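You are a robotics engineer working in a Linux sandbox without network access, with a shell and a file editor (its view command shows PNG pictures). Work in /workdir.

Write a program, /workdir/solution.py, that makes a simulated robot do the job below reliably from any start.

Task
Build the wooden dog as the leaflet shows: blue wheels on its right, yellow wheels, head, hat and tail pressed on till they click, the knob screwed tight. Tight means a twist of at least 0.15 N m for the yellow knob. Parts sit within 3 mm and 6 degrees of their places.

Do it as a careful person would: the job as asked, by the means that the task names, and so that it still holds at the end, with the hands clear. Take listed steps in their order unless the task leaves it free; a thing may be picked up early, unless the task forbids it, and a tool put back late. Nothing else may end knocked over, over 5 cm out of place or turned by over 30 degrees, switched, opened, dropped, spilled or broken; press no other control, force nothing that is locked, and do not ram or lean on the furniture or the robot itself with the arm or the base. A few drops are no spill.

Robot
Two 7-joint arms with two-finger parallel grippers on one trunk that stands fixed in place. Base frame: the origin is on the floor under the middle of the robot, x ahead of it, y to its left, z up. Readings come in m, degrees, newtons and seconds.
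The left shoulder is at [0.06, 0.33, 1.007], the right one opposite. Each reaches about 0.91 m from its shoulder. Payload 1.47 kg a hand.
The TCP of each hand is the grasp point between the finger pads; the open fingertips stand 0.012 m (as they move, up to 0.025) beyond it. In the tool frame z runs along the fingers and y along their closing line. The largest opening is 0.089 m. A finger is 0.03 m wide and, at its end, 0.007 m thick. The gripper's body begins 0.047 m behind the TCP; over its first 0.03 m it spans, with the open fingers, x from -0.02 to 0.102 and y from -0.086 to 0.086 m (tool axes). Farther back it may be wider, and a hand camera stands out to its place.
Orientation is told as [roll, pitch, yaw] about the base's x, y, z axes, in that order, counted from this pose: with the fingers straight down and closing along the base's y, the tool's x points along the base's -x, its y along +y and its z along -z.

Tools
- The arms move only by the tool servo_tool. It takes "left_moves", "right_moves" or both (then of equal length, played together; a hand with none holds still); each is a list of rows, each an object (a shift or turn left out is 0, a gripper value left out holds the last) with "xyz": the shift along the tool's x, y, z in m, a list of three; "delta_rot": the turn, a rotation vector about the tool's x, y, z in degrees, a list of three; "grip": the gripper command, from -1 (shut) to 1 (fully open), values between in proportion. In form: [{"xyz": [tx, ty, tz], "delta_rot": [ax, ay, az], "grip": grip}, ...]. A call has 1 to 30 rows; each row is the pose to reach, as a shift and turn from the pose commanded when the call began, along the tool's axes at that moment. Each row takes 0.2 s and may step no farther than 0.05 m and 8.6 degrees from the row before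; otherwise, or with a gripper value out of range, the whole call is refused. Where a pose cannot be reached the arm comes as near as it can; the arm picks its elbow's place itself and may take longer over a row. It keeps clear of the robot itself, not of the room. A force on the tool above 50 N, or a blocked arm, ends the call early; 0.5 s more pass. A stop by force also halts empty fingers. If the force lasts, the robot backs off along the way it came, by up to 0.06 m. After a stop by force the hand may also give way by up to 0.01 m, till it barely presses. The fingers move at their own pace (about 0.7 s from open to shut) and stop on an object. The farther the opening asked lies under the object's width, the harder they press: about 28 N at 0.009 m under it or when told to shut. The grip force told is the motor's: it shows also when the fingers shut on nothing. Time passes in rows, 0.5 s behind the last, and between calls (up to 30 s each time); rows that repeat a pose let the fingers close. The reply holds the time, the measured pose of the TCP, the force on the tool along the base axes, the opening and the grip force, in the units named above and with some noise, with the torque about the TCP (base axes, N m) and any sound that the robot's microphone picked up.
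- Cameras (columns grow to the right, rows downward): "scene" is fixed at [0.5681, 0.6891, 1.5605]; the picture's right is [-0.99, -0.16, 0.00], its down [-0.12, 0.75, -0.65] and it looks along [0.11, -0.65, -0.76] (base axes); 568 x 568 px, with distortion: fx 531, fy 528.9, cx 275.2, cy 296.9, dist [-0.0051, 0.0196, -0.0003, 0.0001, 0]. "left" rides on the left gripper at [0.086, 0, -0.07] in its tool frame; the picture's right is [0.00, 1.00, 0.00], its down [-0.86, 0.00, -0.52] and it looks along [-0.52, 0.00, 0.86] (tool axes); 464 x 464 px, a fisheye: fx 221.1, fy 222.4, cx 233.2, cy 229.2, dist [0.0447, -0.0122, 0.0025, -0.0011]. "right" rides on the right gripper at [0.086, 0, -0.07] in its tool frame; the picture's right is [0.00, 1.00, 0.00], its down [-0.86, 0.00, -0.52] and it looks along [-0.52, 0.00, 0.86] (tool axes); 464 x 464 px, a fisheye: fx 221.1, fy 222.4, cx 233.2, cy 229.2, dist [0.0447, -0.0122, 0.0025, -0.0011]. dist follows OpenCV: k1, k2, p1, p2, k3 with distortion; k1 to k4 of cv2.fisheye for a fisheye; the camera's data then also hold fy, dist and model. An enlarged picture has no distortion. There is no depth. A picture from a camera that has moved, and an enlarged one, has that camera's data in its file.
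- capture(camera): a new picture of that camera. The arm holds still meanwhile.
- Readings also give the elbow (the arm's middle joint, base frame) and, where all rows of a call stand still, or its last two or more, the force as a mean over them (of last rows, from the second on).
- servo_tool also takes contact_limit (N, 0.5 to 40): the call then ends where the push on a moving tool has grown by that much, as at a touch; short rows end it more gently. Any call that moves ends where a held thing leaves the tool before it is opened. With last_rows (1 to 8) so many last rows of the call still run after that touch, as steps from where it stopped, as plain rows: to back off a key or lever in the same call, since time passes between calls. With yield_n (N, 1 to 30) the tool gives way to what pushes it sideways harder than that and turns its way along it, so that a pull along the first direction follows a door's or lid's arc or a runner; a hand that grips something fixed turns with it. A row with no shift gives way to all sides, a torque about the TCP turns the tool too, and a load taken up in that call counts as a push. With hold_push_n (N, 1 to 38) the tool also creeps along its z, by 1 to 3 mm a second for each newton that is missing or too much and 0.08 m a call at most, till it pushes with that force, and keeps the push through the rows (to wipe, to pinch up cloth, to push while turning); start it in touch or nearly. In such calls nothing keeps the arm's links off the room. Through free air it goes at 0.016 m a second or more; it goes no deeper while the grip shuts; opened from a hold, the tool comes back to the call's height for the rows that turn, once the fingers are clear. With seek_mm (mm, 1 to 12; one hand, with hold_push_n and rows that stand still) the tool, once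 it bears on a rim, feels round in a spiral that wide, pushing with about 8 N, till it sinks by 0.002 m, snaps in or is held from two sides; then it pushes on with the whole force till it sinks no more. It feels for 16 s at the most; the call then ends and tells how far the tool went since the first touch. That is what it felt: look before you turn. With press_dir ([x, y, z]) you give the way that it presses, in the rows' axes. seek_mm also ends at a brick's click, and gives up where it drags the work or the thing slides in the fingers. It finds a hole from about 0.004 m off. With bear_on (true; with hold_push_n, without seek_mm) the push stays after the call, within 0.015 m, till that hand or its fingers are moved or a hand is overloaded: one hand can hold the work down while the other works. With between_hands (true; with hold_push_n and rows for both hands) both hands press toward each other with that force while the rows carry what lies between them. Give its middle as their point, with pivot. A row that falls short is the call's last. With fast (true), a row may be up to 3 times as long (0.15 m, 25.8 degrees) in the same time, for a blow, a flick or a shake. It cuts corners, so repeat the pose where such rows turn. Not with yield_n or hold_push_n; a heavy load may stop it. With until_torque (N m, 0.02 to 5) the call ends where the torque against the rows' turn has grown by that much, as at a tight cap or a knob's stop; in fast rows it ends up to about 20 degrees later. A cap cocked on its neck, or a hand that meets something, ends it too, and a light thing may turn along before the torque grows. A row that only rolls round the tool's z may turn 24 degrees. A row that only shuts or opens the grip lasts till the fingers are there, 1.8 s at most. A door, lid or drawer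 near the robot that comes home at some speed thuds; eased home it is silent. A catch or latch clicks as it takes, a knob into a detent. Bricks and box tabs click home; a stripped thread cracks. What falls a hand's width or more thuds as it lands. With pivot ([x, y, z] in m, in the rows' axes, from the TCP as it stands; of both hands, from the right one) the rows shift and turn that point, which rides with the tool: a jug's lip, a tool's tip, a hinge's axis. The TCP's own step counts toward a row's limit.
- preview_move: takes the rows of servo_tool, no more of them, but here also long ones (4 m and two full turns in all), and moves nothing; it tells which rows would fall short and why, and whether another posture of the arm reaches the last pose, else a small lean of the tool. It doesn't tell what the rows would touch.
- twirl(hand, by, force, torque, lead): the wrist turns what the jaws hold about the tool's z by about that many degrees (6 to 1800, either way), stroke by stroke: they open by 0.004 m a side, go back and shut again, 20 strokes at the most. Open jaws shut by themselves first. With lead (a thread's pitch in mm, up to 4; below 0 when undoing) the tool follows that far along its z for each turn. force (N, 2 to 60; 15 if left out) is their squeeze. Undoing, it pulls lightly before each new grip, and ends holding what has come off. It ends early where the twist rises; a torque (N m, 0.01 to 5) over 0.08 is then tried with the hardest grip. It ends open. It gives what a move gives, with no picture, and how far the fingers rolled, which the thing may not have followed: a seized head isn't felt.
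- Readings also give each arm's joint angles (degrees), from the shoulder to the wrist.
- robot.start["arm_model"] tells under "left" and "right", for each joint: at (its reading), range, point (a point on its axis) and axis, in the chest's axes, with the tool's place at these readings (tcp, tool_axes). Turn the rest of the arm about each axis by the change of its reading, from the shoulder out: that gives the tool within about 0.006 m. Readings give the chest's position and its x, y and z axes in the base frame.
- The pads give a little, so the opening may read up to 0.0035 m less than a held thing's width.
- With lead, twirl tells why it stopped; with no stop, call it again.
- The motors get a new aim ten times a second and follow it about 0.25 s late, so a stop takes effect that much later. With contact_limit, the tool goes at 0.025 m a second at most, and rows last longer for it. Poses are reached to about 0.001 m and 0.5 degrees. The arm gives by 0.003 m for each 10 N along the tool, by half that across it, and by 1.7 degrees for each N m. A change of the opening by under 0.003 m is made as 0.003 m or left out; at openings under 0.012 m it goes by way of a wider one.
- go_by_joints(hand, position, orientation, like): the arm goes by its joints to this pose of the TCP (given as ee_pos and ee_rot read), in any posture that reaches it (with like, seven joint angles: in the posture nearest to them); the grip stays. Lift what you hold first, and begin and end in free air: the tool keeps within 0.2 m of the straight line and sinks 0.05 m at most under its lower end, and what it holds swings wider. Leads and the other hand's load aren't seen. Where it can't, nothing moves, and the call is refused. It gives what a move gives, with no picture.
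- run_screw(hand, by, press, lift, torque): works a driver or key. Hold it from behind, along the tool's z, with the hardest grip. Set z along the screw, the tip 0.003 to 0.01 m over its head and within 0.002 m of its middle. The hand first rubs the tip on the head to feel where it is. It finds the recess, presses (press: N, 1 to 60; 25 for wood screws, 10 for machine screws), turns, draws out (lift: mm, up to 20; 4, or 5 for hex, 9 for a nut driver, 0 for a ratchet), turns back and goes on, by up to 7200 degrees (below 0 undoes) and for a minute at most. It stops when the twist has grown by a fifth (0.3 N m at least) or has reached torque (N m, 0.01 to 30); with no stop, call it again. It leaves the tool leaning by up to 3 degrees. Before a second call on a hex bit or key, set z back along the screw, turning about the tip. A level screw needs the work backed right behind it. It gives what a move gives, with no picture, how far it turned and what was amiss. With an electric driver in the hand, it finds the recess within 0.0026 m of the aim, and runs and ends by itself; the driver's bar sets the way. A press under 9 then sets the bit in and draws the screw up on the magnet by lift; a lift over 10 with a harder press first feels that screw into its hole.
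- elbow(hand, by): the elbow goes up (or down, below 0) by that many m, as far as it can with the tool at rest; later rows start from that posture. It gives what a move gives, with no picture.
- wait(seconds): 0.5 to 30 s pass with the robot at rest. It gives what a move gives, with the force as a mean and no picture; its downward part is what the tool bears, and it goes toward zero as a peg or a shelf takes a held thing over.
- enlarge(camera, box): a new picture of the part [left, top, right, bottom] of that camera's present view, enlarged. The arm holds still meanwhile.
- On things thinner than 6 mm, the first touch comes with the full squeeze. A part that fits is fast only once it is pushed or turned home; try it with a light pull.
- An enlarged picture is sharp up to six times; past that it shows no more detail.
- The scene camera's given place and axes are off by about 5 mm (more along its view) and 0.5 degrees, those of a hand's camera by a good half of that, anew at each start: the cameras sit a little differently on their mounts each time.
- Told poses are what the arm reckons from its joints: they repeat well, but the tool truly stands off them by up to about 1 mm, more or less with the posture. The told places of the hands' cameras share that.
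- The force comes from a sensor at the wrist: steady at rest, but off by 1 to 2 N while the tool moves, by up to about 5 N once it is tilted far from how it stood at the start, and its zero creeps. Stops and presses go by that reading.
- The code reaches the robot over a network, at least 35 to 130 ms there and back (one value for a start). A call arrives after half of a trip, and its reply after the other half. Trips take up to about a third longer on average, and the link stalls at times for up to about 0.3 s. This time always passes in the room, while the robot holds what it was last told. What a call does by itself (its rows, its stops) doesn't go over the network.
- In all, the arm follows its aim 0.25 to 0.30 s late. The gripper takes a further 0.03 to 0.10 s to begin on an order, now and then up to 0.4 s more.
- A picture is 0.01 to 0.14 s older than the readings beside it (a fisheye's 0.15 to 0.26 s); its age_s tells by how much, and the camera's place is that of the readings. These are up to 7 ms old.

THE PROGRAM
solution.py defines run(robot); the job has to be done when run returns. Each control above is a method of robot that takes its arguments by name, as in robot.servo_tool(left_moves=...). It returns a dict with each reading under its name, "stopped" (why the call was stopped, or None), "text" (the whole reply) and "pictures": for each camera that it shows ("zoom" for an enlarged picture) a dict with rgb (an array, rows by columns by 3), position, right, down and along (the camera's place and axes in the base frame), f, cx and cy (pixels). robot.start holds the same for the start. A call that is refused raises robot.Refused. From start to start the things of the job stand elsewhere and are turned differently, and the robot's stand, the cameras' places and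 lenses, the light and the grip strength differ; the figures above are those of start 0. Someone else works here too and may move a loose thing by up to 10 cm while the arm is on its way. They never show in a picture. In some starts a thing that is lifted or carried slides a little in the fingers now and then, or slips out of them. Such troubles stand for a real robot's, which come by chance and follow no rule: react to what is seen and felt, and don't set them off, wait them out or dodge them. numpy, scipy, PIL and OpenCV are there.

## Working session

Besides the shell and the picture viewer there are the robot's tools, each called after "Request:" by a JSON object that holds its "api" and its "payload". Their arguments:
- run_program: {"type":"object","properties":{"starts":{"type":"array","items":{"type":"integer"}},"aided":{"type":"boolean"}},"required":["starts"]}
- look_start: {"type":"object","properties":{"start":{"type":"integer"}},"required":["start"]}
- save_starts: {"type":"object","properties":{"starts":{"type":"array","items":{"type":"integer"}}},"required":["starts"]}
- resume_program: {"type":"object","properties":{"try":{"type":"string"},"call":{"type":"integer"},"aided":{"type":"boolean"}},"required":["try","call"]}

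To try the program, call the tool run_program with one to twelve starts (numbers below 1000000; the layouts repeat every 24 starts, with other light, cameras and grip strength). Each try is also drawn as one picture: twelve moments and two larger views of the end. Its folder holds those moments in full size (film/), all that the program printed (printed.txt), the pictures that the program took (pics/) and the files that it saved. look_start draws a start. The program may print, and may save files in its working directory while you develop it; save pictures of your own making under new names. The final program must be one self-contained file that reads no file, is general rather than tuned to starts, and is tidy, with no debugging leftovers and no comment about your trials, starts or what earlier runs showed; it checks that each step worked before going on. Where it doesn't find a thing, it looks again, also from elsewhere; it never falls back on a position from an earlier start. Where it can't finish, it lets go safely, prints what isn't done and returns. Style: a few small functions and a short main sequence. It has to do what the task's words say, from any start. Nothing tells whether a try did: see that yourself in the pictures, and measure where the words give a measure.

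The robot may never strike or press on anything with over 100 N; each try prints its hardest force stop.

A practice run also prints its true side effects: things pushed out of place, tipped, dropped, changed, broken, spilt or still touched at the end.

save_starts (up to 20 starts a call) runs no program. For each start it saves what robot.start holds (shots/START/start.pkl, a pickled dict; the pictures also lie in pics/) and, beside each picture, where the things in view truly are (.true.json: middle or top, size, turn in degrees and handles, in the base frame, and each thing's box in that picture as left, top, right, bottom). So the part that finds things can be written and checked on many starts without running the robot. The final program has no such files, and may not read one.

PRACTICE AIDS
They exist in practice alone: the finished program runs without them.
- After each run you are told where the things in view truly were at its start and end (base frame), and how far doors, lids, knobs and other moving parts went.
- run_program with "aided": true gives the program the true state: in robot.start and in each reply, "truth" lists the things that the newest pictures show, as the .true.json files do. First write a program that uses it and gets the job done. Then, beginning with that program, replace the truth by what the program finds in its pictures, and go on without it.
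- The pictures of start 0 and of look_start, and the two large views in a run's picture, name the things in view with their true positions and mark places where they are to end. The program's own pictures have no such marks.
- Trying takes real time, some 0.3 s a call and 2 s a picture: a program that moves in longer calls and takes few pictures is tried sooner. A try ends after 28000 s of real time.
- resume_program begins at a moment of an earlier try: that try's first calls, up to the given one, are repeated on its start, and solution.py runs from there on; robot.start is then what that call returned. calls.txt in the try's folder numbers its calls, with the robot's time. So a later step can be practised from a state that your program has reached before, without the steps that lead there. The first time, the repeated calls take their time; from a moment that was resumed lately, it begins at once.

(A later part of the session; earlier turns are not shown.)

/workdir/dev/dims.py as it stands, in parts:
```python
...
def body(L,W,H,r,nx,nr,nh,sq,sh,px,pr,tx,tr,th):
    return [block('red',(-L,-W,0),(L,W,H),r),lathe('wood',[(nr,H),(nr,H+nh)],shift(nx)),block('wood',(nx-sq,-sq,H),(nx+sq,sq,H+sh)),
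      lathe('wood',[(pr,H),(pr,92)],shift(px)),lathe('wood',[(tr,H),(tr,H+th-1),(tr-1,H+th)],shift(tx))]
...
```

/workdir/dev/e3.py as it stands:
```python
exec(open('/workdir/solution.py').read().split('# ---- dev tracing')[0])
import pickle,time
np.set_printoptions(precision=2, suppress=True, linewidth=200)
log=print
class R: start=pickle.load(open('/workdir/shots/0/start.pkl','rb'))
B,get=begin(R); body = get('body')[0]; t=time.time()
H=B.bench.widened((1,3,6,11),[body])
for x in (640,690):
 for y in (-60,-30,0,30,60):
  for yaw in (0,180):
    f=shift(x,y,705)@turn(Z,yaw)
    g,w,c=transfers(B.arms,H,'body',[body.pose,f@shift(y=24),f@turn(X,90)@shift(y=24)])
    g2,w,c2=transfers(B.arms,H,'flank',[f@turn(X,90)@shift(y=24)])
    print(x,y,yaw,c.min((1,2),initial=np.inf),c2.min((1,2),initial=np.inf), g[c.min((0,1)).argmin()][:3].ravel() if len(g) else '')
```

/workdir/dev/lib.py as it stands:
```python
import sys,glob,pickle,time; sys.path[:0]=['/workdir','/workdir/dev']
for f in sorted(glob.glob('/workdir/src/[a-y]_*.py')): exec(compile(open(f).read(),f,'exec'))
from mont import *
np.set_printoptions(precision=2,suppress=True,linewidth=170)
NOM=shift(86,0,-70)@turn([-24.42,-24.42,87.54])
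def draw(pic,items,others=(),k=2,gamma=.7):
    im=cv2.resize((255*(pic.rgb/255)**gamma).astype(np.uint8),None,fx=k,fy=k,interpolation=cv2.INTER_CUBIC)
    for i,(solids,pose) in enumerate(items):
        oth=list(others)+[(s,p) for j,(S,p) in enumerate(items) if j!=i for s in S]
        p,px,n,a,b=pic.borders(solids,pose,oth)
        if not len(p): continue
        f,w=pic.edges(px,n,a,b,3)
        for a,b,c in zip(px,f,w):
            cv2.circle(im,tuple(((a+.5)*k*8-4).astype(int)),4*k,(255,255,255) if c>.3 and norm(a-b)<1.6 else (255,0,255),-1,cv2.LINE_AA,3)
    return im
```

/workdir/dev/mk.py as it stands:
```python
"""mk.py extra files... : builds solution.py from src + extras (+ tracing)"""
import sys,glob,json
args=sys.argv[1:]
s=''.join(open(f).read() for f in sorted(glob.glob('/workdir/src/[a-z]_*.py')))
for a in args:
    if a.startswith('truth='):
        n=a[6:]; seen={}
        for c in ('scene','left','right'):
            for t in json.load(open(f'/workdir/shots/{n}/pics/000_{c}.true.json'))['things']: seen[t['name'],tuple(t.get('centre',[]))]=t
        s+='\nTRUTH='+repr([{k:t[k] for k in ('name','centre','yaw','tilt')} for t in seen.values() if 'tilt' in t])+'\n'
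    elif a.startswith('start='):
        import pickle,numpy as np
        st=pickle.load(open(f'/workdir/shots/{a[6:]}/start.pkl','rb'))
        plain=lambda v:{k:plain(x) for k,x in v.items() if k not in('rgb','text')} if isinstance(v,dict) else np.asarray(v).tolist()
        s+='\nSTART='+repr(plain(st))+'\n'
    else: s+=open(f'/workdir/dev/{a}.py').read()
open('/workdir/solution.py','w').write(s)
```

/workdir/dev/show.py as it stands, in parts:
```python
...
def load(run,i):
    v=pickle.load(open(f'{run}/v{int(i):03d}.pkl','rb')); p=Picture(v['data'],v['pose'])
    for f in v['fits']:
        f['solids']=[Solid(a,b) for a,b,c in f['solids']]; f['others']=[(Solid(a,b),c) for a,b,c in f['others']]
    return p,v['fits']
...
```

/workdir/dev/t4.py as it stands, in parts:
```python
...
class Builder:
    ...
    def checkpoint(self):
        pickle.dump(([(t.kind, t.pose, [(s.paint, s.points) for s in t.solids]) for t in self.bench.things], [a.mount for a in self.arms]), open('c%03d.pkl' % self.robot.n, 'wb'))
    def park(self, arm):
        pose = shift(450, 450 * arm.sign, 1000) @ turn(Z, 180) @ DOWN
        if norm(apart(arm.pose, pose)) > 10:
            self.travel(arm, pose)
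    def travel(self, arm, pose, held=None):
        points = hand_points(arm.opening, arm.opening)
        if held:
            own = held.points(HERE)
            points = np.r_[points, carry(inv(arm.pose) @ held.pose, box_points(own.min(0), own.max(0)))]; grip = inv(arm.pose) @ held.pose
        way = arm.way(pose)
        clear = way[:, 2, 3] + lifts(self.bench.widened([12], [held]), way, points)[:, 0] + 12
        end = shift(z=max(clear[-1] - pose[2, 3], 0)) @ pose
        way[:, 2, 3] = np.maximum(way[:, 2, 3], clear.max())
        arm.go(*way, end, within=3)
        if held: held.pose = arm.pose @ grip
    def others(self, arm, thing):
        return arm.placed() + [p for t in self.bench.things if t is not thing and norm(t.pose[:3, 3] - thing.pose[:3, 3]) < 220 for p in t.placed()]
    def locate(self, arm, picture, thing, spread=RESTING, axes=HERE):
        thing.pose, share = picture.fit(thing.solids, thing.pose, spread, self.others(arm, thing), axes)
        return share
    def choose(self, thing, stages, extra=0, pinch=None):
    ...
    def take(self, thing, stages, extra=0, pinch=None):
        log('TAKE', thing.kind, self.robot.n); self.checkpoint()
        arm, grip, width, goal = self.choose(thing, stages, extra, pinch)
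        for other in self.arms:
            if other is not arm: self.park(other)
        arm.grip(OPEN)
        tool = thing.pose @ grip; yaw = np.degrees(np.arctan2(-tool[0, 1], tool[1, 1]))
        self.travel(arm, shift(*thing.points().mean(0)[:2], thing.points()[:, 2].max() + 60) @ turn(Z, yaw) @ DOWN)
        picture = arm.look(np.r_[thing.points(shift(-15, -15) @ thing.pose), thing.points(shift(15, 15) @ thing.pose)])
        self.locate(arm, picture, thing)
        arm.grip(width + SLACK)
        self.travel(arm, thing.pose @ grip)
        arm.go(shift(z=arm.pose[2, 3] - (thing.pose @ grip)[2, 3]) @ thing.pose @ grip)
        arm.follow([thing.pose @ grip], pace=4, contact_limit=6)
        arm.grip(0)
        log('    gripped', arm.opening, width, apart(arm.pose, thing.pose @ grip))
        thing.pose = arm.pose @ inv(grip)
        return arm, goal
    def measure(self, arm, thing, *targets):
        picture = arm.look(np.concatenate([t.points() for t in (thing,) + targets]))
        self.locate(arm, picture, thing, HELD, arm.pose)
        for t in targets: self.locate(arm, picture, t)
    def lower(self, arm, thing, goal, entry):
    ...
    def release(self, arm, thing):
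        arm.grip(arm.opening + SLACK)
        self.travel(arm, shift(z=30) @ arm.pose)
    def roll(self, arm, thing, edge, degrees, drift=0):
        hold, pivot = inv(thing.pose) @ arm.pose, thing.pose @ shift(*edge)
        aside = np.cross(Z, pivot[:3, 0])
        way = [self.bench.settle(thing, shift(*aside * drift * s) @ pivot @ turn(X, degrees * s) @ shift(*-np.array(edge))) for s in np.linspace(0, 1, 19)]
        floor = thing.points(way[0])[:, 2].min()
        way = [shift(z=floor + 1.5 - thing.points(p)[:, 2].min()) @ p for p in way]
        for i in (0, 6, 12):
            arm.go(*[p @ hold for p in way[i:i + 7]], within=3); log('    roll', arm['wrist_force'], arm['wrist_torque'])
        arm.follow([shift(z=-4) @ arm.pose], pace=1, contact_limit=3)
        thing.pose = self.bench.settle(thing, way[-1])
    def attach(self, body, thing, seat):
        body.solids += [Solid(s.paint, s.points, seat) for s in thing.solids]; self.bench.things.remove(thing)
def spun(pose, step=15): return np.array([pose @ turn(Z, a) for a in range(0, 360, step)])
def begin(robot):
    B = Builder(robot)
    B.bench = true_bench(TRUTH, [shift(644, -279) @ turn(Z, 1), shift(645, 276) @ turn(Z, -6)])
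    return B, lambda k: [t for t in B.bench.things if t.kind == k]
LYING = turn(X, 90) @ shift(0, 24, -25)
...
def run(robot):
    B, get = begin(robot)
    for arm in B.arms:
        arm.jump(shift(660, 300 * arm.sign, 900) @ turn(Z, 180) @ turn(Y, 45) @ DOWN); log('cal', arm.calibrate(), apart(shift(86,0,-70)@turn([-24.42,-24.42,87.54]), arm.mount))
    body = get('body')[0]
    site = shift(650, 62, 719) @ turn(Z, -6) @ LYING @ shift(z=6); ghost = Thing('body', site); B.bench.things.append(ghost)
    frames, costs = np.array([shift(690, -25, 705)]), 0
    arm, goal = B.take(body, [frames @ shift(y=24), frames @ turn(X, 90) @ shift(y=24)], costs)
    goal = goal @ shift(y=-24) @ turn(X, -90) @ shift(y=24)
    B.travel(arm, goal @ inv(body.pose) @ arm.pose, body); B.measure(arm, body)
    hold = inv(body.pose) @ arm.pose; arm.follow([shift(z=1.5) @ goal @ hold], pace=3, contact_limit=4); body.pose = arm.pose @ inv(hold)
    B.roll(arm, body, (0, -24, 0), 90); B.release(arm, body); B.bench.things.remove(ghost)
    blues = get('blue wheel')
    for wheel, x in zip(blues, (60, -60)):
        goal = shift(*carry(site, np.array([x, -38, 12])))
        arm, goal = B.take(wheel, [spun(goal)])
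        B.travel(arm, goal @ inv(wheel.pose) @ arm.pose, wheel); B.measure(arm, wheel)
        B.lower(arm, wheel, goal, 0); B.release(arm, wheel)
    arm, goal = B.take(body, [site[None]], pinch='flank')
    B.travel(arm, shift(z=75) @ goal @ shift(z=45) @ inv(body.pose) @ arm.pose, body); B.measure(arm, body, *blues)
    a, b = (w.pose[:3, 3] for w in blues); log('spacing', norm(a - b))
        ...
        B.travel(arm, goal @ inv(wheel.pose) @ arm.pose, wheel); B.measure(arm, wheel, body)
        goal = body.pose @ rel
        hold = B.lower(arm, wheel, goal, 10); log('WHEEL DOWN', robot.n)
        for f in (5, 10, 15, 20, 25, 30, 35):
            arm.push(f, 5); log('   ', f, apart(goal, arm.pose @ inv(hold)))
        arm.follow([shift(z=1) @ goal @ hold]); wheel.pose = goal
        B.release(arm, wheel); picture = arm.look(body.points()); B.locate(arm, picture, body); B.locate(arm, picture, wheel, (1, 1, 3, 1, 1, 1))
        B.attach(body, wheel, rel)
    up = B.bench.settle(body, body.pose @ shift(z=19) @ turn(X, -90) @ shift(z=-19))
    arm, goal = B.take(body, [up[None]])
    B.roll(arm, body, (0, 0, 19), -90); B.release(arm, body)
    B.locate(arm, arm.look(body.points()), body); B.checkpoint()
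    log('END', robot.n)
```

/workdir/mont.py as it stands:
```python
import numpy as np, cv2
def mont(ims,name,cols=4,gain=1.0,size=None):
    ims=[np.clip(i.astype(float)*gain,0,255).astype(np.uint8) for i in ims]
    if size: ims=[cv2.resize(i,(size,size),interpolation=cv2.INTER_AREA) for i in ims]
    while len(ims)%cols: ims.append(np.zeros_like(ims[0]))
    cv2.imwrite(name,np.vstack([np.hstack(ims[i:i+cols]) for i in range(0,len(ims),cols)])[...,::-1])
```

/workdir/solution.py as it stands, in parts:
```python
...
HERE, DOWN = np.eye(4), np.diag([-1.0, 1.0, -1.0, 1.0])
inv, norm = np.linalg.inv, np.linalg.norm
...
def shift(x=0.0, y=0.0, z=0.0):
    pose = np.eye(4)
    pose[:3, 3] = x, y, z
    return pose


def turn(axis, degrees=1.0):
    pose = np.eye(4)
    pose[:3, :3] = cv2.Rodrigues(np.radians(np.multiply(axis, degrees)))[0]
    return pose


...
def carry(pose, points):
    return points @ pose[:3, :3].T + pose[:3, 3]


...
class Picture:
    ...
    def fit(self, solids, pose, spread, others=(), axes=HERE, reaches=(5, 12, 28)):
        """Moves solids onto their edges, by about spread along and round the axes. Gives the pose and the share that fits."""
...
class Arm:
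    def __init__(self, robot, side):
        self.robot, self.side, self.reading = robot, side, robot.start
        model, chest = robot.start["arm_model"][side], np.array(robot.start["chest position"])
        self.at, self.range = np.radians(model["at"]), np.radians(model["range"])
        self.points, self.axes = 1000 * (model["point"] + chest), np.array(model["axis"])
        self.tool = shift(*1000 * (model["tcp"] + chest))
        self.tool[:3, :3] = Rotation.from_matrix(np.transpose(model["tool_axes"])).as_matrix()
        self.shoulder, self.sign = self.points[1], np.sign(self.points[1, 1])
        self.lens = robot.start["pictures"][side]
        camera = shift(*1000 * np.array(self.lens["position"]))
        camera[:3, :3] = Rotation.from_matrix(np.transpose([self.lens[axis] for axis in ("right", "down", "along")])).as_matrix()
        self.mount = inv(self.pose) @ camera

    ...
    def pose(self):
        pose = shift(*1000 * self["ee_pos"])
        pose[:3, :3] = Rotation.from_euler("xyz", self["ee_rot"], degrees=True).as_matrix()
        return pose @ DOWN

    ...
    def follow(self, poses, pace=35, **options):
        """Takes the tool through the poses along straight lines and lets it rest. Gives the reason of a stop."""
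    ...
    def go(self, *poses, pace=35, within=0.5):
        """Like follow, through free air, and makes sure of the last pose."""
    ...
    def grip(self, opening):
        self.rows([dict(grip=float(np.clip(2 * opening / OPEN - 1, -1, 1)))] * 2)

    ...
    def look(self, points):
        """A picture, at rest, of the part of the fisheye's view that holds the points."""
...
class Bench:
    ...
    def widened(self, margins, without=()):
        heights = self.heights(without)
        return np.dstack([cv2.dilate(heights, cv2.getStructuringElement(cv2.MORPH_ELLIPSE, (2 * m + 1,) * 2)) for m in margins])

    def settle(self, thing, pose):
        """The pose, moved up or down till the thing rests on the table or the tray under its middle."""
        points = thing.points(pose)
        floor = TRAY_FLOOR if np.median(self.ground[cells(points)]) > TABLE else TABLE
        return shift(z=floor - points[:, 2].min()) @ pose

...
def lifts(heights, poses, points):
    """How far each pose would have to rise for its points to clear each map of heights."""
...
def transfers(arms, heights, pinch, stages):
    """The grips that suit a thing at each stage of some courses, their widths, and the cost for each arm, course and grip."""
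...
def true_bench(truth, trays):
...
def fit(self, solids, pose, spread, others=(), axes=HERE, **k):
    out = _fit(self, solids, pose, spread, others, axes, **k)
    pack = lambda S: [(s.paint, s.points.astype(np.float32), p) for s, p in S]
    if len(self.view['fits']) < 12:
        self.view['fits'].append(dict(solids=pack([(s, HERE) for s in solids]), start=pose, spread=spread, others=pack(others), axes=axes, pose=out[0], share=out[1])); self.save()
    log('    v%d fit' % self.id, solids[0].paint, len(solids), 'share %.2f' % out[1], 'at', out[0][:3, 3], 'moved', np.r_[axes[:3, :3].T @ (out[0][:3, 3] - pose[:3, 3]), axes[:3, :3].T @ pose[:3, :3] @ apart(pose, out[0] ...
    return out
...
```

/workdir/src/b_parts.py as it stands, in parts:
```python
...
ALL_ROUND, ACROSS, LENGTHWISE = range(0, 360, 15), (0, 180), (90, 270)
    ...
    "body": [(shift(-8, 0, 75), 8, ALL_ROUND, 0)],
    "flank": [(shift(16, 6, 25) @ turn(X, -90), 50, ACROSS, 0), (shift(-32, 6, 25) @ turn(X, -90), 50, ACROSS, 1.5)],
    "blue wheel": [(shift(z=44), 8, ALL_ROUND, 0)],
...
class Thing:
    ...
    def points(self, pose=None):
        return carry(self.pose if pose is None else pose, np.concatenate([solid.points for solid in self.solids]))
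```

```bash
cd /workdir && python - <<'E'
s=open('src/b_parts.py').read()
s=s.replace('''    "flank":''','''    "post": [(shift(-8, 0, 77), 8, LENGTHWISE, 0)],
    "flank":''')
open('src/b_parts.py','w').write(s)
s=open('dev/t4.py').read()
a=s.index("    def roll("); b=s.index("    def attach(")
s=s[:a]+'''    def roll(self, arm, thing, way):
        hold = inv(way[0][1]) @ arm.pose
        for i in (0, 6, 12):
            arm.go(*[shift(z=.5) @ p[1] @ hold for p in way[i:i + 7]], within=3); log('    roll', arm['wrist_force'], arm['wrist_torque'], arm.opening)
            arm.look(thing.points(way[i + 6][0])).fit(thing.solids, way[i + 6][0], (4, 4, 4, 5, 5, 5), self.others(arm, thing))
        thing.pose = way[-1][0]
'''+s[b:]
s=s.replace("def spun(",'''def rolling(thing, pose, edge, leans, drift=0):
    pinch, floor, way = shift(-8, 0, 79), thing.points(pose)[:, 2].min(), []
    pivot = pose @ shift(*edge) @ turn(X, -leans[0])
    for s in np.linspace(0, 1, 19):
        lean = leans[0] + s * (leans[1] - leans[0])
        now = pivot @ shift(y=drift * s) @ turn(X, lean) @ shift(*-np.array(edge))
        now = shift(z=floor - thing.points(now)[:, 2].min()) @ now
        way.append((now, now @ pinch @ turn(X, min(55 - lean, 0)) @ inv(pinch)))
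    return np.array(way)
def spun(''')
a=s.index("    site = shift(650"); b=s.index("    blues =")
s=s[:a]+'''    site = shift(650, 62, 719) @ turn(Z, -6) @ LYING @ shift(z=6); ghost = Thing('body', site); B.bench.things.append(ghost)
    frames = np.array([shift(680, -30, 705) @ turn(Z, 174), shift(690, -25, 705) @ turn(Z, 0)])[1:]
    ways = np.array([rolling(body, f, (0, -22, 2), (0, 90)) for f in frames])
    arm, goal = B.take(body, [ways[:, 11, 1], ways[:, 18, 1], frames], pinch='post')
    B.travel(arm, goal @ inv(body.pose) @ arm.pose, body); B.measure(arm, body)
    B.lower(arm, body, goal, 0)
    B.roll(arm, body, rolling(body, B.bench.settle(body, body.pose), (0, -22, 2), (0, 90))); B.release(arm, body); B.bench.things.remove(ghost)
'''+s[b:]
a=s.index("    up = B.bench"); b=s.index("    B.locate(arm, arm.look(body.points()), body); B.checkpoint()")
s=s[:a]+'''    way = rolling(body, body.pose, (0, -36, -10), (90, 0), -40); true = body.pose
    grips, widths, costs = transfers(B.arms, B.bench.widened((1, 3, 6, 11), [body]), 'post', [way[0, 1], way[7, 1], way[18, 1]])
    a, k, g = np.unravel_index(costs.argmin(), costs.shape); arm = B.arms[a]; log(costs.min(), arm.side, grips[g])
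    B.park(B.arms[1 - a]); arm.grip(22); B.travel(arm, way[0, 1] @ grips[g]); arm.follow([way[0, 1] @ grips[g]], pace=4, contact_limit=6); arm.grip(0)
    B.roll(arm, body, way); B.release(arm, body)
'''+s[b:]
s=s.replace("shift(690, -25, 705) @ turn(Z, 0)","shift(690, -22, 705) @ turn(Z, 0)")
open('dev/t4.py','w').write(s)
open('dev/e3.py','w').write('''exec(open('/workdir/solution.py').read().split('# ---- dev tracing')[0])
import pickle,time
np.set_printoptions(precision=2, suppress=True, linewidth=200)
log=print
class R: start=pickle.load(open('/workdir/shots/0/start.pkl','rb'))
B,get=begin(R); body = get('body')[0]; t=time.time()
site = shift(650, 62, 719) @ turn(Z, -6) @ LYING @ shift(z=6); print(site)
for f in [shift(690, -22, 705),shift(680, -80, 705) @ turn(Z, 174),shift(690,-22,705)@turn(Z,3)]:
  frames=np.array([f]); ways = np.array([rolling(body, f, (0, -22, 2), (0, 90)) for f in frames])
  try: g=B.choose(body, [ways[:, 11, 1], ways[:, 18, 1], frames], 0,'post')[3]; print(ways[0,18,0],time.time()-t)
  except Failed: print('no')
body.pose=rolling(body, shift(690, -22, 705), (0, -22, 2), (0, 90))[-1,0]; B.choose(body,[site[None]],pinch='flank')
''')
E
python dev/mk.py aided truth=0 t4 trace && cd /tmp && python /workdir/dev/e3.py
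```

```text
[[  0.99   0.    -0.1  651.99]
 [ -0.1    0.    -0.99  80.9 ]
 [  0.     1.     0.   743.  ]
 [  0.     0.     0.     1.  ]]
no
   plan body right cost 4.46 grip [  8.    12.77 -82.16  52.82  52.82 -78.31] goal [680. -80. 705.]
[[ -0.99  -0.     0.1  682.09]
 [  0.1   -0.     0.99 -60.11]
 [  0.     1.     0.   729.  ]
 [  0.     0.     0.     1.  ]] 0.615544319152832
no
   plan body right cost 0.78 grip [ -10.19   16.06  -25.    -29.58 -110.4   110.4 ] goal [651.99  80.9  743.  ]
```

```bash
cd /workdir && python - <<'E'
s=open('dev/t4.py').read()
a=s.index("    site = shift(650"); b=s.index("    B.roll(arm, body, rolling(body, B.bench")
s=s[:a]+'''    site = shift(680, -65, 719) @ turn(Z, 178) @ LYING @ shift(z=6); ghost = Thing('body', site); B.bench.things.append(ghost)
    frames = np.array([shift(590, -5, 705) @ turn(Z, 178)])
    ways = np.array([rolling(body, f, (0, -22, 2), (0, 90)) for f in frames]); B.bench.things.remove(ghost)
    arm, goal = B.take(body, [ways[:, 11, 1], ways[:, 18, 1], frames], pinch='post')
    B.travel(arm, goal @ inv(body.pose) @ arm.pose, body); B.measure(arm, body)
    B.lower(arm, body, goal, 0)
'''+s[b:].replace("B.release(arm, body); B.bench.things.remove(ghost)","B.release(arm, body)")
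open('dev/t4.py','w').write(s)
open('dev/e3.py','w').write('''exec(open('/workdir/solution.py').read().split('# ---- dev tracing')[0])
import pickle,time
np.set_printoptions(precision=2, suppress=True, linewidth=200)
log=print
class R: start=pickle.load(open('/workdir/shots/0/start.pkl','rb'))
B,get=begin(R); body = get('body')[0]; t=time.time()
site = shift(680, -65, 719) @ turn(Z, 178) @ LYING @ shift(z=6)
frames = np.array([shift(590, -5, 705) @ turn(Z, 178)]); ways = np.array([rolling(body, f, (0, -22, 2), (0, 90)) for f in frames])
g=B.choose(body, [ways[:, 11, 1], ways[:, 18, 1], frames], 0,'post')[3]
body.pose=ways[0,-1,0]
for wheel, x in zip(get('blue wheel'), (60, -60)):
    goal = shift(*carry(site, np.array([x, -38, 12]))); wheel.pose=B.choose(wheel,[spun(goal)])[3]
B.choose(body,[site[None]],pinch='flank')
''')
E
python dev/mk.py aided truth=0 t4 trace && cd /tmp && python /workdir/dev/e3.py
```

```text
   plan body right cost 3.05 grip [  8.    11.93 -83.89  46.72  46.72 -80.93] goal [590.  -5. 705.]
   plan blue wheel left cost 0.50 grip [  2.52  -2.52 -57.3  -17.65   7.31 134.05] goal [619.79 -69.9  705.  ]
   plan blue wheel left cost 0.91 grip [  3.44  -5.96 -55.93 -31.29  18.07 116.78] goal [739.72 -74.09 705.  ]
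   plan body right cost 0.49 grip [-19.01  17.23 -25.    89.44  11.77  11.77] goal [679.34 -83.99 743.  ]
```

Request:
{"api": "run_program", "payload": {"starts": [0]}}

```text
start 0: the program ran to its end; ended at 146 s after 93 calls; force stops 0; side effects: pup axle2 is still touched; picture: runs/013_start0/film.png
truly, at the start (base frame, m): wooden dog body middle [0.699, -0.006, 0.751], turned -6.0 degrees; blue wheel with axle middle [0.673, 0.153, 0.747], turned 115.0 degrees; blue wheel with axle middle [0.716, 0.307, 0.747], turned 121.0 degrees; gold dog collar middle [0.641, 0.399, 0.715], turned 51.0 degrees; pair of dog ears middle [0.685, -0.219, 0.727], turned 54.0 degrees; green saddle middle [0.567, -0.111, 0.718], turned 179.0 degrees; little drum middle [0.615, -0.467, 0.718], turned -91.0 degrees; yellow wheel middle [0.545, 0.204, 0.717], turned 44.0 degrees; yellow wheel middle [0.588, 0.312, 0.717], turned 16.0 degrees; wooden dog head middle [0.588, -0.248, 0.733], turned 17.0 degrees; yellow knob middle [0.69, -0.373, 0.721], turned 164.0 degrees; wooden dog tail middle [0.707, 0.404, 0.719], turned -6.0 degrees; little blue hat middle [0.726, -0.329, 0.723], turned 92.0 degrees; tray of dog parts middle [0.644, -0.279, 0.712], turned -89.0 degrees
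truly, at the end (base frame, m): wooden dog body middle [0.571, -0.04, 0.729], turned -30.0 degrees; blue wheel with axle middle [0.736, -0.1, 0.746], turned 68.0 degrees; blue wheel with axle middle [0.743, -0.073, 0.76], turned 86.0 degrees; gold dog collar middle [0.753, 0.174, 0.715], turned 27.0 degrees; pair of dog ears middle [0.684, -0.228, 0.727], turned 53.0 degrees; green saddle middle [0.558, -0.129, 0.718], turned 174.0 degrees; little drum middle [0.615, -0.467, 0.718], turned -91.0 degrees; yellow wheel middle [0.586, 0.037, 0.717], turned 19.0 degrees; yellow wheel middle [0.669, 0.117, 0.717], turned -9.0 degrees; wooden dog head middle [0.586, -0.254, 0.733], turned 15.0 degrees; yellow knob middle [0.686, -0.382, 0.721], turned 163.0 degrees; wooden dog tail middle [0.806, 0.09, 0.719], turned -72.0 degrees; little blue hat middle [0.722, -0.339, 0.723], turned 90.0 degrees; tray of wheels middle [0.705, 0.06, 0.712], turned -120.0 degrees; blue stacking ring middle [0.835, -0.17, 0.714], turned -90.0 degrees; green stacking ring middle [0.915, -0.115, 0.714], turned -90.0 degrees
truly, parts that move: top grey drawer slides from 0 (shut) to 296 (open) mm: 0 at the start, 0 to 0 on the way, 0 at the end; left birch drawer slides from 0 (shut) to 304 (open) mm: 0 at the start, 0 to 0 on the way, 0 at the end
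Traceback (most recent call last):
  File "solution.py", line 753, in run
    try: _run(Traced(robot))
         ~~~~^^^^^^^^^^^^^^^
  File "solution.py", line 687, in run
    B.travel(arm, goal @ inv(wheel.pose) @ arm.pose, wheel); B.measure(arm, wheel)
    ~~~~~~~~^^^^^^^^^^^^^^^^^^^^^^^^^^^^^^^^^^^^^^^^^^^^^^^
  File "solution.py", line 590, in travel
    arm.go(*way, end, within=3)
    ~~~~~~^^^^^^^^^^^^^^^^^^^^^
  File "solution.py", line 401, in go
    raise Failed(f"the {self.side} arm fell short")
<run_path>.Failed: the left arm fell short
```

```bash
cd /workdir && cut -c1-230 runs/013_start0/log.txt | head -70; tail -22 runs/013_start0/calls.txt | cut -c1-150
```

```text
    v0 fit black 2 share 0.97 at [661.97 300.09 894.43] moved [ 1.67  0.29 -5.17 -0.   -0.    0.  ]
cal True [-0.13 -0.01 -5.18  0.07  0.    0.08]
    v1 fit black 2 share 0.83 at [ 661.06 -294.76  898.29] moved [ 0.76  4.74 -1.71  0.    0.    0.  ]
cal True [ 4.7   1.03 -3.17  0.11  0.03 -0.01]
TAKE body 6
   plan body right cost 3.05 grip [  8.    11.93 -83.89  46.72  46.72 -80.93] goal [590.  -5. 705.]
    v2 fit red 5 share 0.95 at [698.63  -6.75 704.61] moved [-0.37 -0.75 -0.39 -0.03 -0.01  0.41]
     #17 t32 servo r {'contact_limit': 6} [706.  -19.5 788.3] F [-0.8, 0.4, 0.2] T [-0.05, -0.06, -0.1] w22.3 g0  
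    gripped 7.9 8 [ 0.63 -0.19 -0.33  0.33  0.07 -0.26]
    v3 fit red 5 share 0.99 at [590.08  -5.19 717.78] moved [ 0.23 -0.06 -0.45  0.54 -0.01 -0.14]
     #24 t41 servo r {'contact_limit': 4} [597.1 -17.  792.2] F [-0.6, 0.4, -2.7] T [-0.09, -0.08, -0.08] w7.9 g28  
    near [ 0.23 -0.45  3.53 -0.09  0.1  -0.2 ]
    aligned [-0.32 -0.06  3.23  0.01 -0.1  -0.35]
     #29 t46 servo r {'contact_limit': 3} [597.8 -17.  790.3] F [-0.5, 0.2, -3.0] T [-0.05, -0.08, -0.07] w7.9 g28  
     #30 t48 servo r {'contact_limit': 3} [597.3 -17.6 787.9] F [-0.4, 0.3, -2.5] T [-0.06, -0.02, -0.05] w7.9 g28 stopped in row 6 (right hand): TOUCH; the commanded pose now lies on the row's line, as fa 
    lowered [ 0.45  0.48 -0.78  0.11 -0.15  0.13]
    roll [-1.5  0.9  3.2] [ 0.12  0.02 -0.02] 7.9
    v4 fit red 5 share 0.98 at [590.19  -1.73 715.73] moved [ 0.56  1.76  0.31  2.61 -0.13  0.24]
    roll [-0.2 -0.2 -3.2] [ 0.16 -0.07  0.  ] 7.9
    v5 fit red 5 share 0.96 at [589.62   0.01 732.07] moved [-0.27 -3.83  7.87 -7.56  0.01 -0.04]
    roll [-0.7 -0.2  9.4] [-0.14 -0.04  0.25] 7.9
    v6 fit red 5 share 0.82 at [591.32  17.07 728.62] moved [ 1.07  2.5  -0.69  0.72  0.08  0.04]
TAKE blue wheel 47
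   plan blue wheel left cost 0.50 grip [  2.52  -2.52 -57.3  -17.65   7.31 134.05] goal [619.79 -69.9  705.  ]
    v7 fit blue 3 share 0.00 at [673. 153. 710.] moved [0. 0. 0. 0. 0. 0.]
     #60 t95 servo l {'contact_limit': 6} [669.7 153.7 767.2] F [0.3, 0.0, -0.7] T [0.01, 0.03, -0.01] w21.6 g0  
    gripped 0.0 8 [-0.04 -0.41 -0.22 -0.1  -0.1   0.  ]
    v8 fit blue 3 share 0.00 at [621.16 -70.01 739.17] moved [ 0.63 -0.06  1.    0.01  0.03  0.  ]
     #69 t107 servo l {'contact_limit': 4} [615.6 -67.1 766.5] F [0.4, 0.0, -0.7] T [-0.02, 0.04, -0.02] w0.0 g22  
    near [-0.45 -0.4   2.99 -0.18 -0.08  0.25]
    aligned [ 0.14  0.35  3.69 -0.11 -0.15 -0.15]
     #74 t113 servo l {'contact_limit': 3} [615.3 -67.5 764.9] F [0.4, 0.0, -0.6] T [0.0, 0.05, -0.02] w0.0 g23  
     #75 t114 servo l {'contact_limit': 3} [616.4 -67.7 760.8] F [0.3, 0.0, -0.6] T [-0.01, 0.03, -0.01] w0.0 g23  
    lowered [ 0.15  0.55 -2.71  0.16  0.12 -0.15]
TAKE blue wheel 77
   plan blue wheel left cost 0.91 grip [  3.44  -5.96 -55.93 -31.29  18.07 116.78] goal [739.72 -74.09 705.  ]
    v9 fit blue 3 share 0.86 at [716.16 306.48 710.16] moved [ 0.16 -0.52  0.16 -0.03  0.05 -1.17]
     #88 t138 servo l {'contact_limit': 6} [709.4 306.7 766.7] F [1.1, -0.3, -0.8] T [0.05, 0.09, -0.01] w22.3 g0  
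    gripped 7.9 8 [-0.24  0.17  0.45 -0.06 -0.05  0.04]
Traceback (most recent call last):
  File "solution.py", line 753, in run
    try: _run(Traced(robot))
         ~~~~^^^^^^^^^^^^^^^
  File "solution.py", line 687, in run
    B.travel(arm, goal @ inv(wheel.pose) @ arm.pose, wheel); B.measure(arm, wheel)
    ~~~~~~~~^^^^^^^^^^^^^^^^^^^^^^^^^^^^^^^^^^^^^^^^^^^^^^^
  File "solution.py", line 590, in travel
    arm.go(*way, end, within=3)
    ~~~~~~^^^^^^^^^^^^^^^^^^^^^
  File "solution.py", line 401, in go
    raise Failed(f"the {self.side} arm fell short")
<run_path>.Failed: the left arm fell short

72 110.4 s servo_tool
73 111.4 s servo_tool
74 112.6 s servo_tool
75 114.5 s servo_tool
76 115.7 s servo_tool
77 117.6 s servo_tool
78 119.8 s servo_tool
79 123.8 s servo_tool
80 124.9 s wait
81 125.0 s enlarge
82 126.9 s servo_tool
83 129.5 s servo_tool
84 130.5 s servo_tool
85 131.5 s servo_tool
86 132.5 s servo_tool
87 133.6 s servo_tool
88 137.6 s servo_tool
89 138.8 s servo_tool
90 143.0 s servo_tool
91 144.0 s servo_tool
92 145.0 s servo_tool
93 146.1 s servo_tool
```

View /workdir/runs/013_start0/film.png

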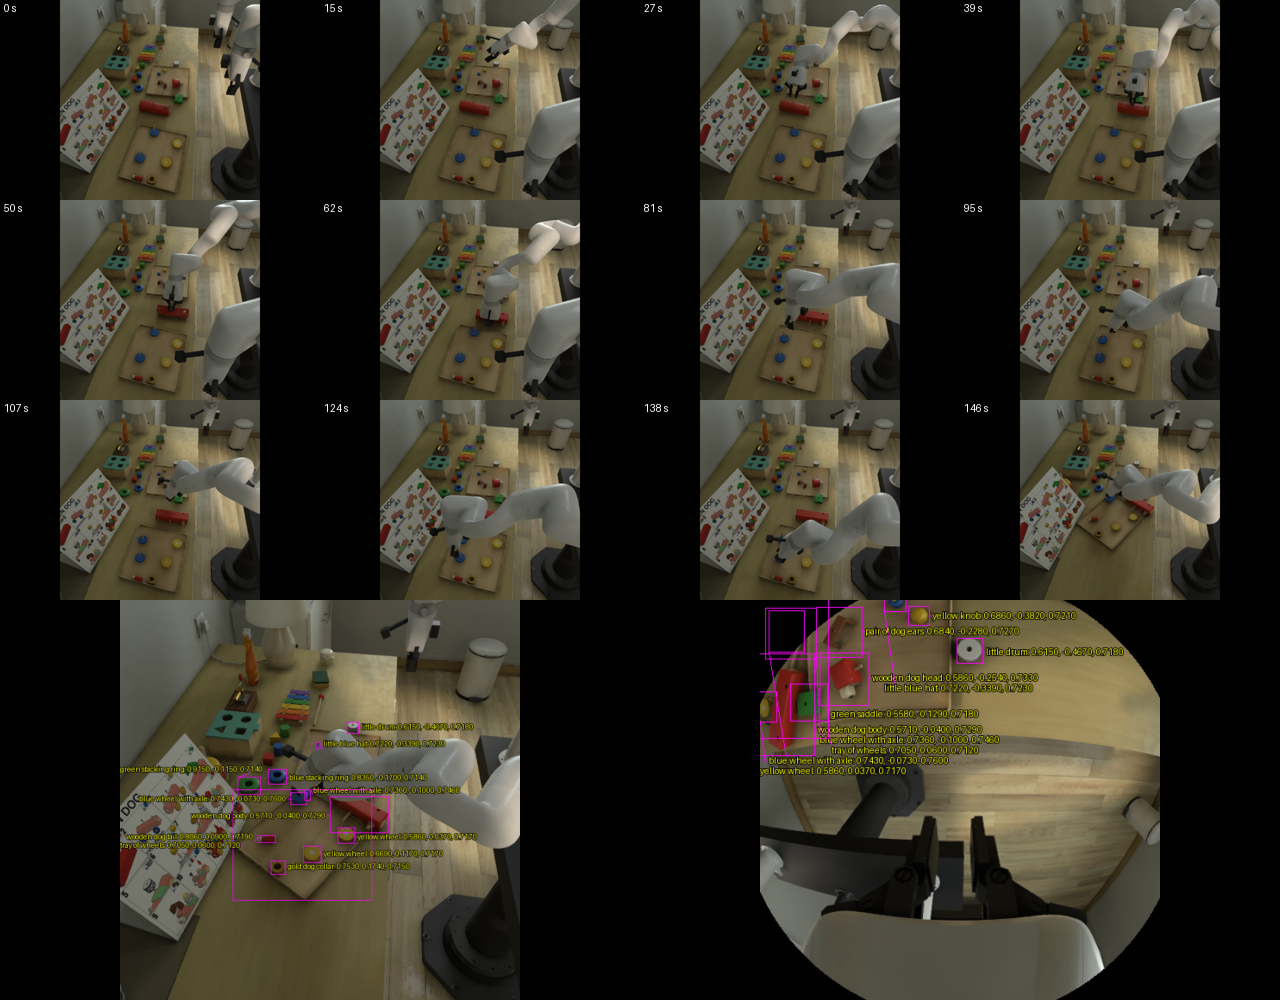

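```bash
cd /workdir && python - <<'E'
import pickle
st=pickle.load(open('shots/0/start.pkl','rb'))
print(st['arm_model']['left']['range'])
s=open('dev/t4.py').read()
s=s.replace("clear = way[:, 2, 3] + lifts(self.bench.widened([12], [held]), way, points)[:, 0] + 12\n        end = shift(z=max(clear[-1] - pose[2, 3], 0)) @ pose",
"heights = self.bench.widened([12], [held])\n        clear = way[:, 2, 3] + lifts(np.maximum(heights, 790), way, points)[:, 0] + 12\n        end = shift(z=max(lifts(heights, pose[None], points)[0, 0] + 12, 0)) @ pose")
s=s.replace("""        self.locate(arm, picture, thing)
        arm.grip(width""","""        if self.locate(arm, picture, thing) < .3:
            self.travel(arm, shift(450, 300 * arm.sign, 1000) @ turn(Z, 180) @ DOWN); self.robot.capture(camera=arm.side)
            tr = self.robot.truth; now = [t for t in true_bench(tr['things'] if isinstance(tr, dict) else tr, [HERE]).things if t.kind == thing.kind]
            now = [t for t in now if all(norm(t.pose[:3, 3] - o.pose[:3, 3]) > 10 for o in self.bench.things)]
            thing.pose = now[0].pose; log('MOVED', thing.pose[:3, 3])
            return self.take(thing, stages, extra, pinch)
        arm.grip(width""")
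s=s.replace("            arm.look(thing.points(way[i + 6][0])).fit(thing.solids, way[i + 6][0], (4, 4, 4, 5, 5, 5), self.others(arm, thing))\n","            if i == 12 or way[0][0][2, 2] < .5: arm.look(thing.points(way[i + 6][0])).fit(thing.solids, way[i + 6][0], (4, 4, 4, 5, 5, 5), self.others(arm, thing))\n")
open('dev/t4.py','w').write(s)
E
python dev/mk.py aided truth=0 t4 trace; grep -n "travel" solution.py | head -3
```

```text
[[-175.0, 175.0], [-116.0, 118.0], [-175.0, 175.0], [-3.0, 181.0], [-175.0, 175.0], [-95.0, 178.0], [-175.0, 175.0]]
580:            self.travel(arm, pose)
581:    def travel(self, arm, pose, held=None):
615:        self.travel(arm, shift(*thing.points().mean(0)[:2], thing.points()[:, 2].max() + 60) @ turn(Z, yaw) @ DOWN)
```

Request:
{"api": "run_program", "payload": {"starts": [0], "aided": true}}

```text
start 0: the program ran to its end; ended at 194 s after 120 calls; force stops 0; side effects: none; picture: runs/014_start0/film.png
truly, at the start (base frame, m): wooden dog body middle [0.699, -0.006, 0.751], turned -6.0 degrees; blue wheel with axle middle [0.673, 0.153, 0.747], turned 115.0 degrees; blue wheel with axle middle [0.716, 0.307, 0.747], turned 121.0 degrees; gold dog collar middle [0.641, 0.399, 0.715], turned 51.0 degrees; pair of dog ears middle [0.685, -0.219, 0.727], turned 54.0 degrees; green saddle middle [0.567, -0.111, 0.718], turned 179.0 degrees; little drum middle [0.615, -0.467, 0.718], turned -91.0 degrees; yellow wheel middle [0.545, 0.204, 0.717], turned 44.0 degrees; yellow wheel middle [0.588, 0.312, 0.717], turned 16.0 degrees; wooden dog head middle [0.588, -0.248, 0.733], turned 17.0 degrees; yellow knob middle [0.69, -0.373, 0.721], turned 164.0 degrees; wooden dog tail middle [0.707, 0.404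, 0.719], turned -6.0 degrees; little blue hat middle [0.726, -0.329, 0.723], turned 92.0 degrees; tray of dog parts middle [0.644, -0.279, 0.712], turned -89.0 degrees
truly, at the end (base frame, m): wooden dog body middle [0.679, -0.046, 0.738], turned -14.0 degrees; blue wheel with axle middle [0.613, -0.065, 0.743], turned 93.0 degrees; blue wheel with axle middle [0.72, 0.213, 0.747], turned 120.0 degrees; gold dog collar middle [0.641, 0.399, 0.715], turned 51.0 degrees; pair of dog ears middle [0.685, -0.219, 0.727], turned 54.0 degrees; green saddle middle [0.567, -0.111, 0.718], turned 179.0 degrees; little drum middle [0.615, -0.467, 0.718], turned -91.0 degrees; yellow wheel middle [0.545, 0.204, 0.717], turned 44.0 degrees; yellow wheel middle [0.588, 0.312, 0.717], turned 16.0 degrees; wooden dog head middle [0.588, -0.248, 0.733], turned 17.0 degrees; yellow knob middle [0.69, -0.373, 0.721], turned 164.0 degrees; wooden dog tail middle [0.707, 0.406, 0.719], turned 58.0 degrees; little blue hat middle [0.726, -0.329, 0.723], turned 92.0 degrees; blue stacking ring middle [0.835, -0.17, 0.714], turned -90.0 degrees; tray of dog parts middle [0.644, -0.279, 0.712], turned -89.0 degrees; left birch drawer middle [0.631, 0.044, 0.591], slid to 0.0 (shut 0.0, open 0.304)
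truly, parts that move: top grey drawer slides from 0 (shut) to 296 (open) mm: 0 at the start, 0 to 0 on the way, 0 at the end; left birch drawer slides from 0 (shut) to 304 (open) mm: 0 at the start, 0 to 0 on the way, 0 at the end; middle birch drawer slides from 0 (shut) to 304 (open) mm: 0 at the start, 0 to 0 on the way, 0 at the end
Traceback (most recent call last):
  File "solution.py", line 759, in run
    try: _run(Traced(robot))
         ~~~~^^^^^^^^^^^^^^^
  File "solution.py", line 702, in run
    assert B.locate(arm, arm.look(body.points()), body) > .5
           ^^^^^^^^^^^^^^^^^^^^^^^^^^^^^^^^^^^^^^^^^^^^^^^^^
AssertionError
```

```bash
cd /workdir && grep -n "" runs/014_start0/log.txt | cut -c1-210 | sed -n '24,80p'
```

```text
24:     #49 t86 servo l {'contact_limit': 6} [668.9 153.8 767. ] F [0.1, -0.1, -0.7] T [0.0, -0.01, -0.01] w21.6 g0  
25:    gripped 7.9 8 [ 0.07 -0.39 -0.42  0.16  0.15  0.  ]
26:    v6 fit blue 3 share 0.97 at [619.71 -69.78 740.74] moved [ 0.54  0.1  -0.74 -0.11 -0.24 -0.01]
27:     #58 t99 servo l {'contact_limit': 4} [616.7 -67.7 765.2] F [0.4, 0.1, -0.8] T [-0.02, 0.04, -0.02] w7.9 g28  
28:    near [-0.05  0.1   3.55 -0.31  0.02 -0.25]
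29:    aligned [ 0.01 -0.16  2.97 -0.03  0.02 -0.1 ]
30:     #62 t103 servo l {'contact_limit': 3} [616.4 -67.7 763.6] F [0.4, 0.2, -1.0] T [-0.05, 0.03, -0.02] w7.9 g28  
31:     #63 t104 servo l {'contact_limit': 3} [616.3 -67.8 762.4] F [0.4, 0.0, -0.6] T [-0.02, 0.04, -0.02] w7.9 g28 stopped in row 4 (left hand): TOUCH; the commanded pose now lies on the row's line, as far 
32:    lowered [-0.06 -0.03  0.77 -0.03  0.02 -0.1 ]
33:TAKE blue wheel 65
34:   plan blue wheel left cost 0.91 grip [  3.44  -5.96 -55.93 -31.29  18.07 116.78] goal [739.72 -74.09 705.  ]
35:    v7 fit blue 3 share 0.88 at [715.97 306.23 710.48] moved [-0.03 -0.77  0.48 -0.04  0.05 -1.23]
36:     #73 t124 servo l {'contact_limit': 6} [708.9 306.7 766.3] F [1.1, -0.6, -1.1] T [0.08, 0.08, 0.01] w22.3 g0  
37:    gripped 0.0 8 [ 0.3   0.4   0.16  0.3  -0.05 -0.25]
38:    v8 fit blue 3 share 0.00 at [740.25 -74.49 716.53] moved [ 0. -0. -0.  0.  0.  0.]
39:     #82 t137 servo l {'contact_limit': 4} [733.8 -70.2 765.4] F [0.8, 0.0, -1.3] T [-0.05, 0.02, -0.04] w0.0 g23  
40:    near [-0.4   0.04  4.17  0.09  0.15  0.1 ]
41:    aligned [-0.53  1.09  3.47  0.04  0.07  0.05]
42:     #87 t142 servo l {'contact_limit': 3} [733.7 -70.6 763.2] F [0.8, 0.0, -1.3] T [-0.05, 0.03, -0.05] w0.0 g23  
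43:     #88 t144 servo l {'contact_limit': 3} [733.5 -70.4 758.5] F [0.8, -0.1, -1.0] T [-0.03, 0.04, -0.04] w0.0 g23  
44:    lowered [-0.13 -0.31 -2.73  0.04  0.07  0.05]
45:TAKE body 90
46:   plan body right cost 0.49 grip [-19.01  17.23 -25.    89.44  11.77  11.77] goal [679.34 -83.99 743.  ]
47:    v9 fit red 5 share 0.97 at [588.42  14.5  729.18] moved [-1.82  0.2  -0.08 -0.01  0.08 -0.23]
48:     #101 t170 servo r {'contact_limit': 6} [570.2  39.7 746.6] F [0.0, -0.1, 0.2] T [0.01, 0.01, 0.01] w64.1 g0  
49:    gripped 49.9 50 [0.3  0.41 0.6  0.11 0.24 0.02]
50:    v10 fit red 5 share 0.98 at [681.03 -39.5  816.9 ] moved [-0.13 -0.17  0.66 -0.31  0.53 -0.08]
51:    v10 fit blue 3 share 1.00 at [618.8  -70.51 705.77] moved [-0.94 -0.66  0.   -0.   -0.    0.03]
52:    v10 fit blue 3 share 0.00 at [739.41 -73.96 702.27] moved [ 0.  0.  0.  0. -0.  0.]
53:spacing 120.71122191336259
54:     #110 t182 servo r {'contact_limit': 4} [660.7 -59.  824.3] F [0.0, -0.2, -2.7] T [0.02, 0.06, 0.01] w49.9 g28  
55:    near [-0.14 63.86 -0.12  0.02  0.31  0.37]
56:    aligned [-0.18 63.83 -0.18  0.02 -0.19  0.17]
57:     #115 t188 servo r {'contact_limit': 3} [660.2 -58.3 814.9] F [0.1, -0.3, -2.8] T [0.03, 0.07, 0.03] w49.9 g28  
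58:     #116 t190 servo r {'contact_limit': 4} [660.4 -58.3 812. ] F [-0.1, -0.2, -2.9] T [0.01, 0.03, 0.01] w49.9 g28 stopped in row 3 (right hand): TOUCH; the commanded pose now lies on the row's line, as fa 
59:    lowered [ 0.2  51.72  0.44 -0.07 -0.17 -0.23]
60:BODY DOWN 116
61:    v11 fit red 11 share 0.21 at [677.25 -81.48 793.7 ] moved [-1.33  2.3  -0.03  0.03 -0.01 -9.74]
62:Traceback (most recent call last):
63:  File "solution.py", line 759, in run
64:    try: _run(Traced(robot))
65:         ~~~~^^^^^^^^^^^^^^^
66:  File "solution.py", line 702, in run
67:    assert B.locate(arm, arm.look(body.points()), body) > .5
68:           ^^^^^^^^^^^^^^^^^^^^^^^^^^^^^^^^^^^^^^^^^^^^^^^^^
69:AssertionError
70:
```

```bash
cd /workdir && cat dev/t3.py | head -30; cat > dev/d11.py <<'E'
exec(open('/workdir/dev/lib.py').read())
ims=[]
for s in (1,6,13):
    V=pickle.load(open(f'/workdir/runs/009_start{s}/v.pkl','rb'))
    if s==1: print([(v['tag'],v['cam'],v['pic']['rgb'].shape,round(v['pic']['f'])) for v in V])
    ims+=[v['pic']['rgb'] for v in V if 'sur' in v['tag']][:4]
mont([cv2.resize(i,(380,380),interpolation=cv2.INTER_AREA) for i in ims],'/workdir/pics/a.png',4)
E
python dev/d11.py
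```

```text
import pickle
def run(robot):
    arms=Arm(robot,'left'),Arm(robot,'right'); out=[]
    def snap(a,box,tag):
        a.reading=robot.wait(seconds=.5)
        z=robot.enlarge(camera=a.side,box=box)['pictures']['zoom']; out.append(dict(tag=tag,cam=a.side,pic=z,tool=a.pose,opening=a['opening'])); pickle.dump(out,open('v.pkl','wb'))
    B=[np.array(t['centre'])*1000 for t in robot.start.get('truth',[]) if 'body' in t['name']]
    for a,s in zip(arms,(1,-1)):
        a.jump(shift(540,450*s,1040)@turn(Z,180)@turn(Y,14)@DOWN); snap(a,[100,20,366,286],'survey')
    for a,s in zip(arms,(1,-1)):
        a.jump(shift(540,140*s,1040)@turn(Z,180)@turn(Y,14)@DOWN); snap(a,[100,20,366,286],'survey')
        a.jump(shift(620,200*s,900)@turn(Z,180+60*s)@turn(Y,20)@DOWN); snap(a,[110,150,356,396],'fingers')
        if B:
            for yaw,tilt,d in ((180,0,120),(100,0,120),(260,0,120),(180,30,130),(130,35,120),(230,35,120),(20,-25,120),(340,-25,120)):
                T=shift(*B[0])@turn(Z,180+(yaw-180)*s)@turn(Y,tilt)@DOWN@shift(-40,0,-d)
                if np.isfinite(a.postures([T])[1][0]):
                    try: a.jump(T); snap(a,[100,20,366,286],'cal')
                    except robot.Refused: pass
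        a.jump(shift(450,450*s,1000)@turn(Z,180+30*s)@DOWN)
[('survey', 'left', (464, 464, 3), 232), ('survey', 'right', (464, 464, 3), 232), ('survey', 'left', (464, 464, 3), 232), ('fingers', 'left', (464, 464, 3), 305), ('cal', 'left', (464, 464, 3), 232), ('cal', 'left', (464, 464, 3), 232), ('cal', 'left', (464, 464, 3), 232), ('cal', 'left', (464, 464, 3), 232), ('cal', 'left', (464, 464, 3), 232), ('cal', 'left', (464, 464, 3), 232), ('survey', 'right', (464, 464, 3), 232), ('fingers', 'right', (464, 464, 3), 305), ('cal', 'right', (464, 464, 3), 232), ('cal', 'right', (464, 464, 3), 232), ('cal', 'right', (464, 464, 3), 232), ('cal', 'right', (464, 464, 3), 232), ('cal', 'right', (464, 464, 3), 232), ('cal', 'right', (464, 464, 3), 232), ('cal', 'right', (464, 464, 3), 232), ('cal', 'right', (464, 464, 3), 232)]
```

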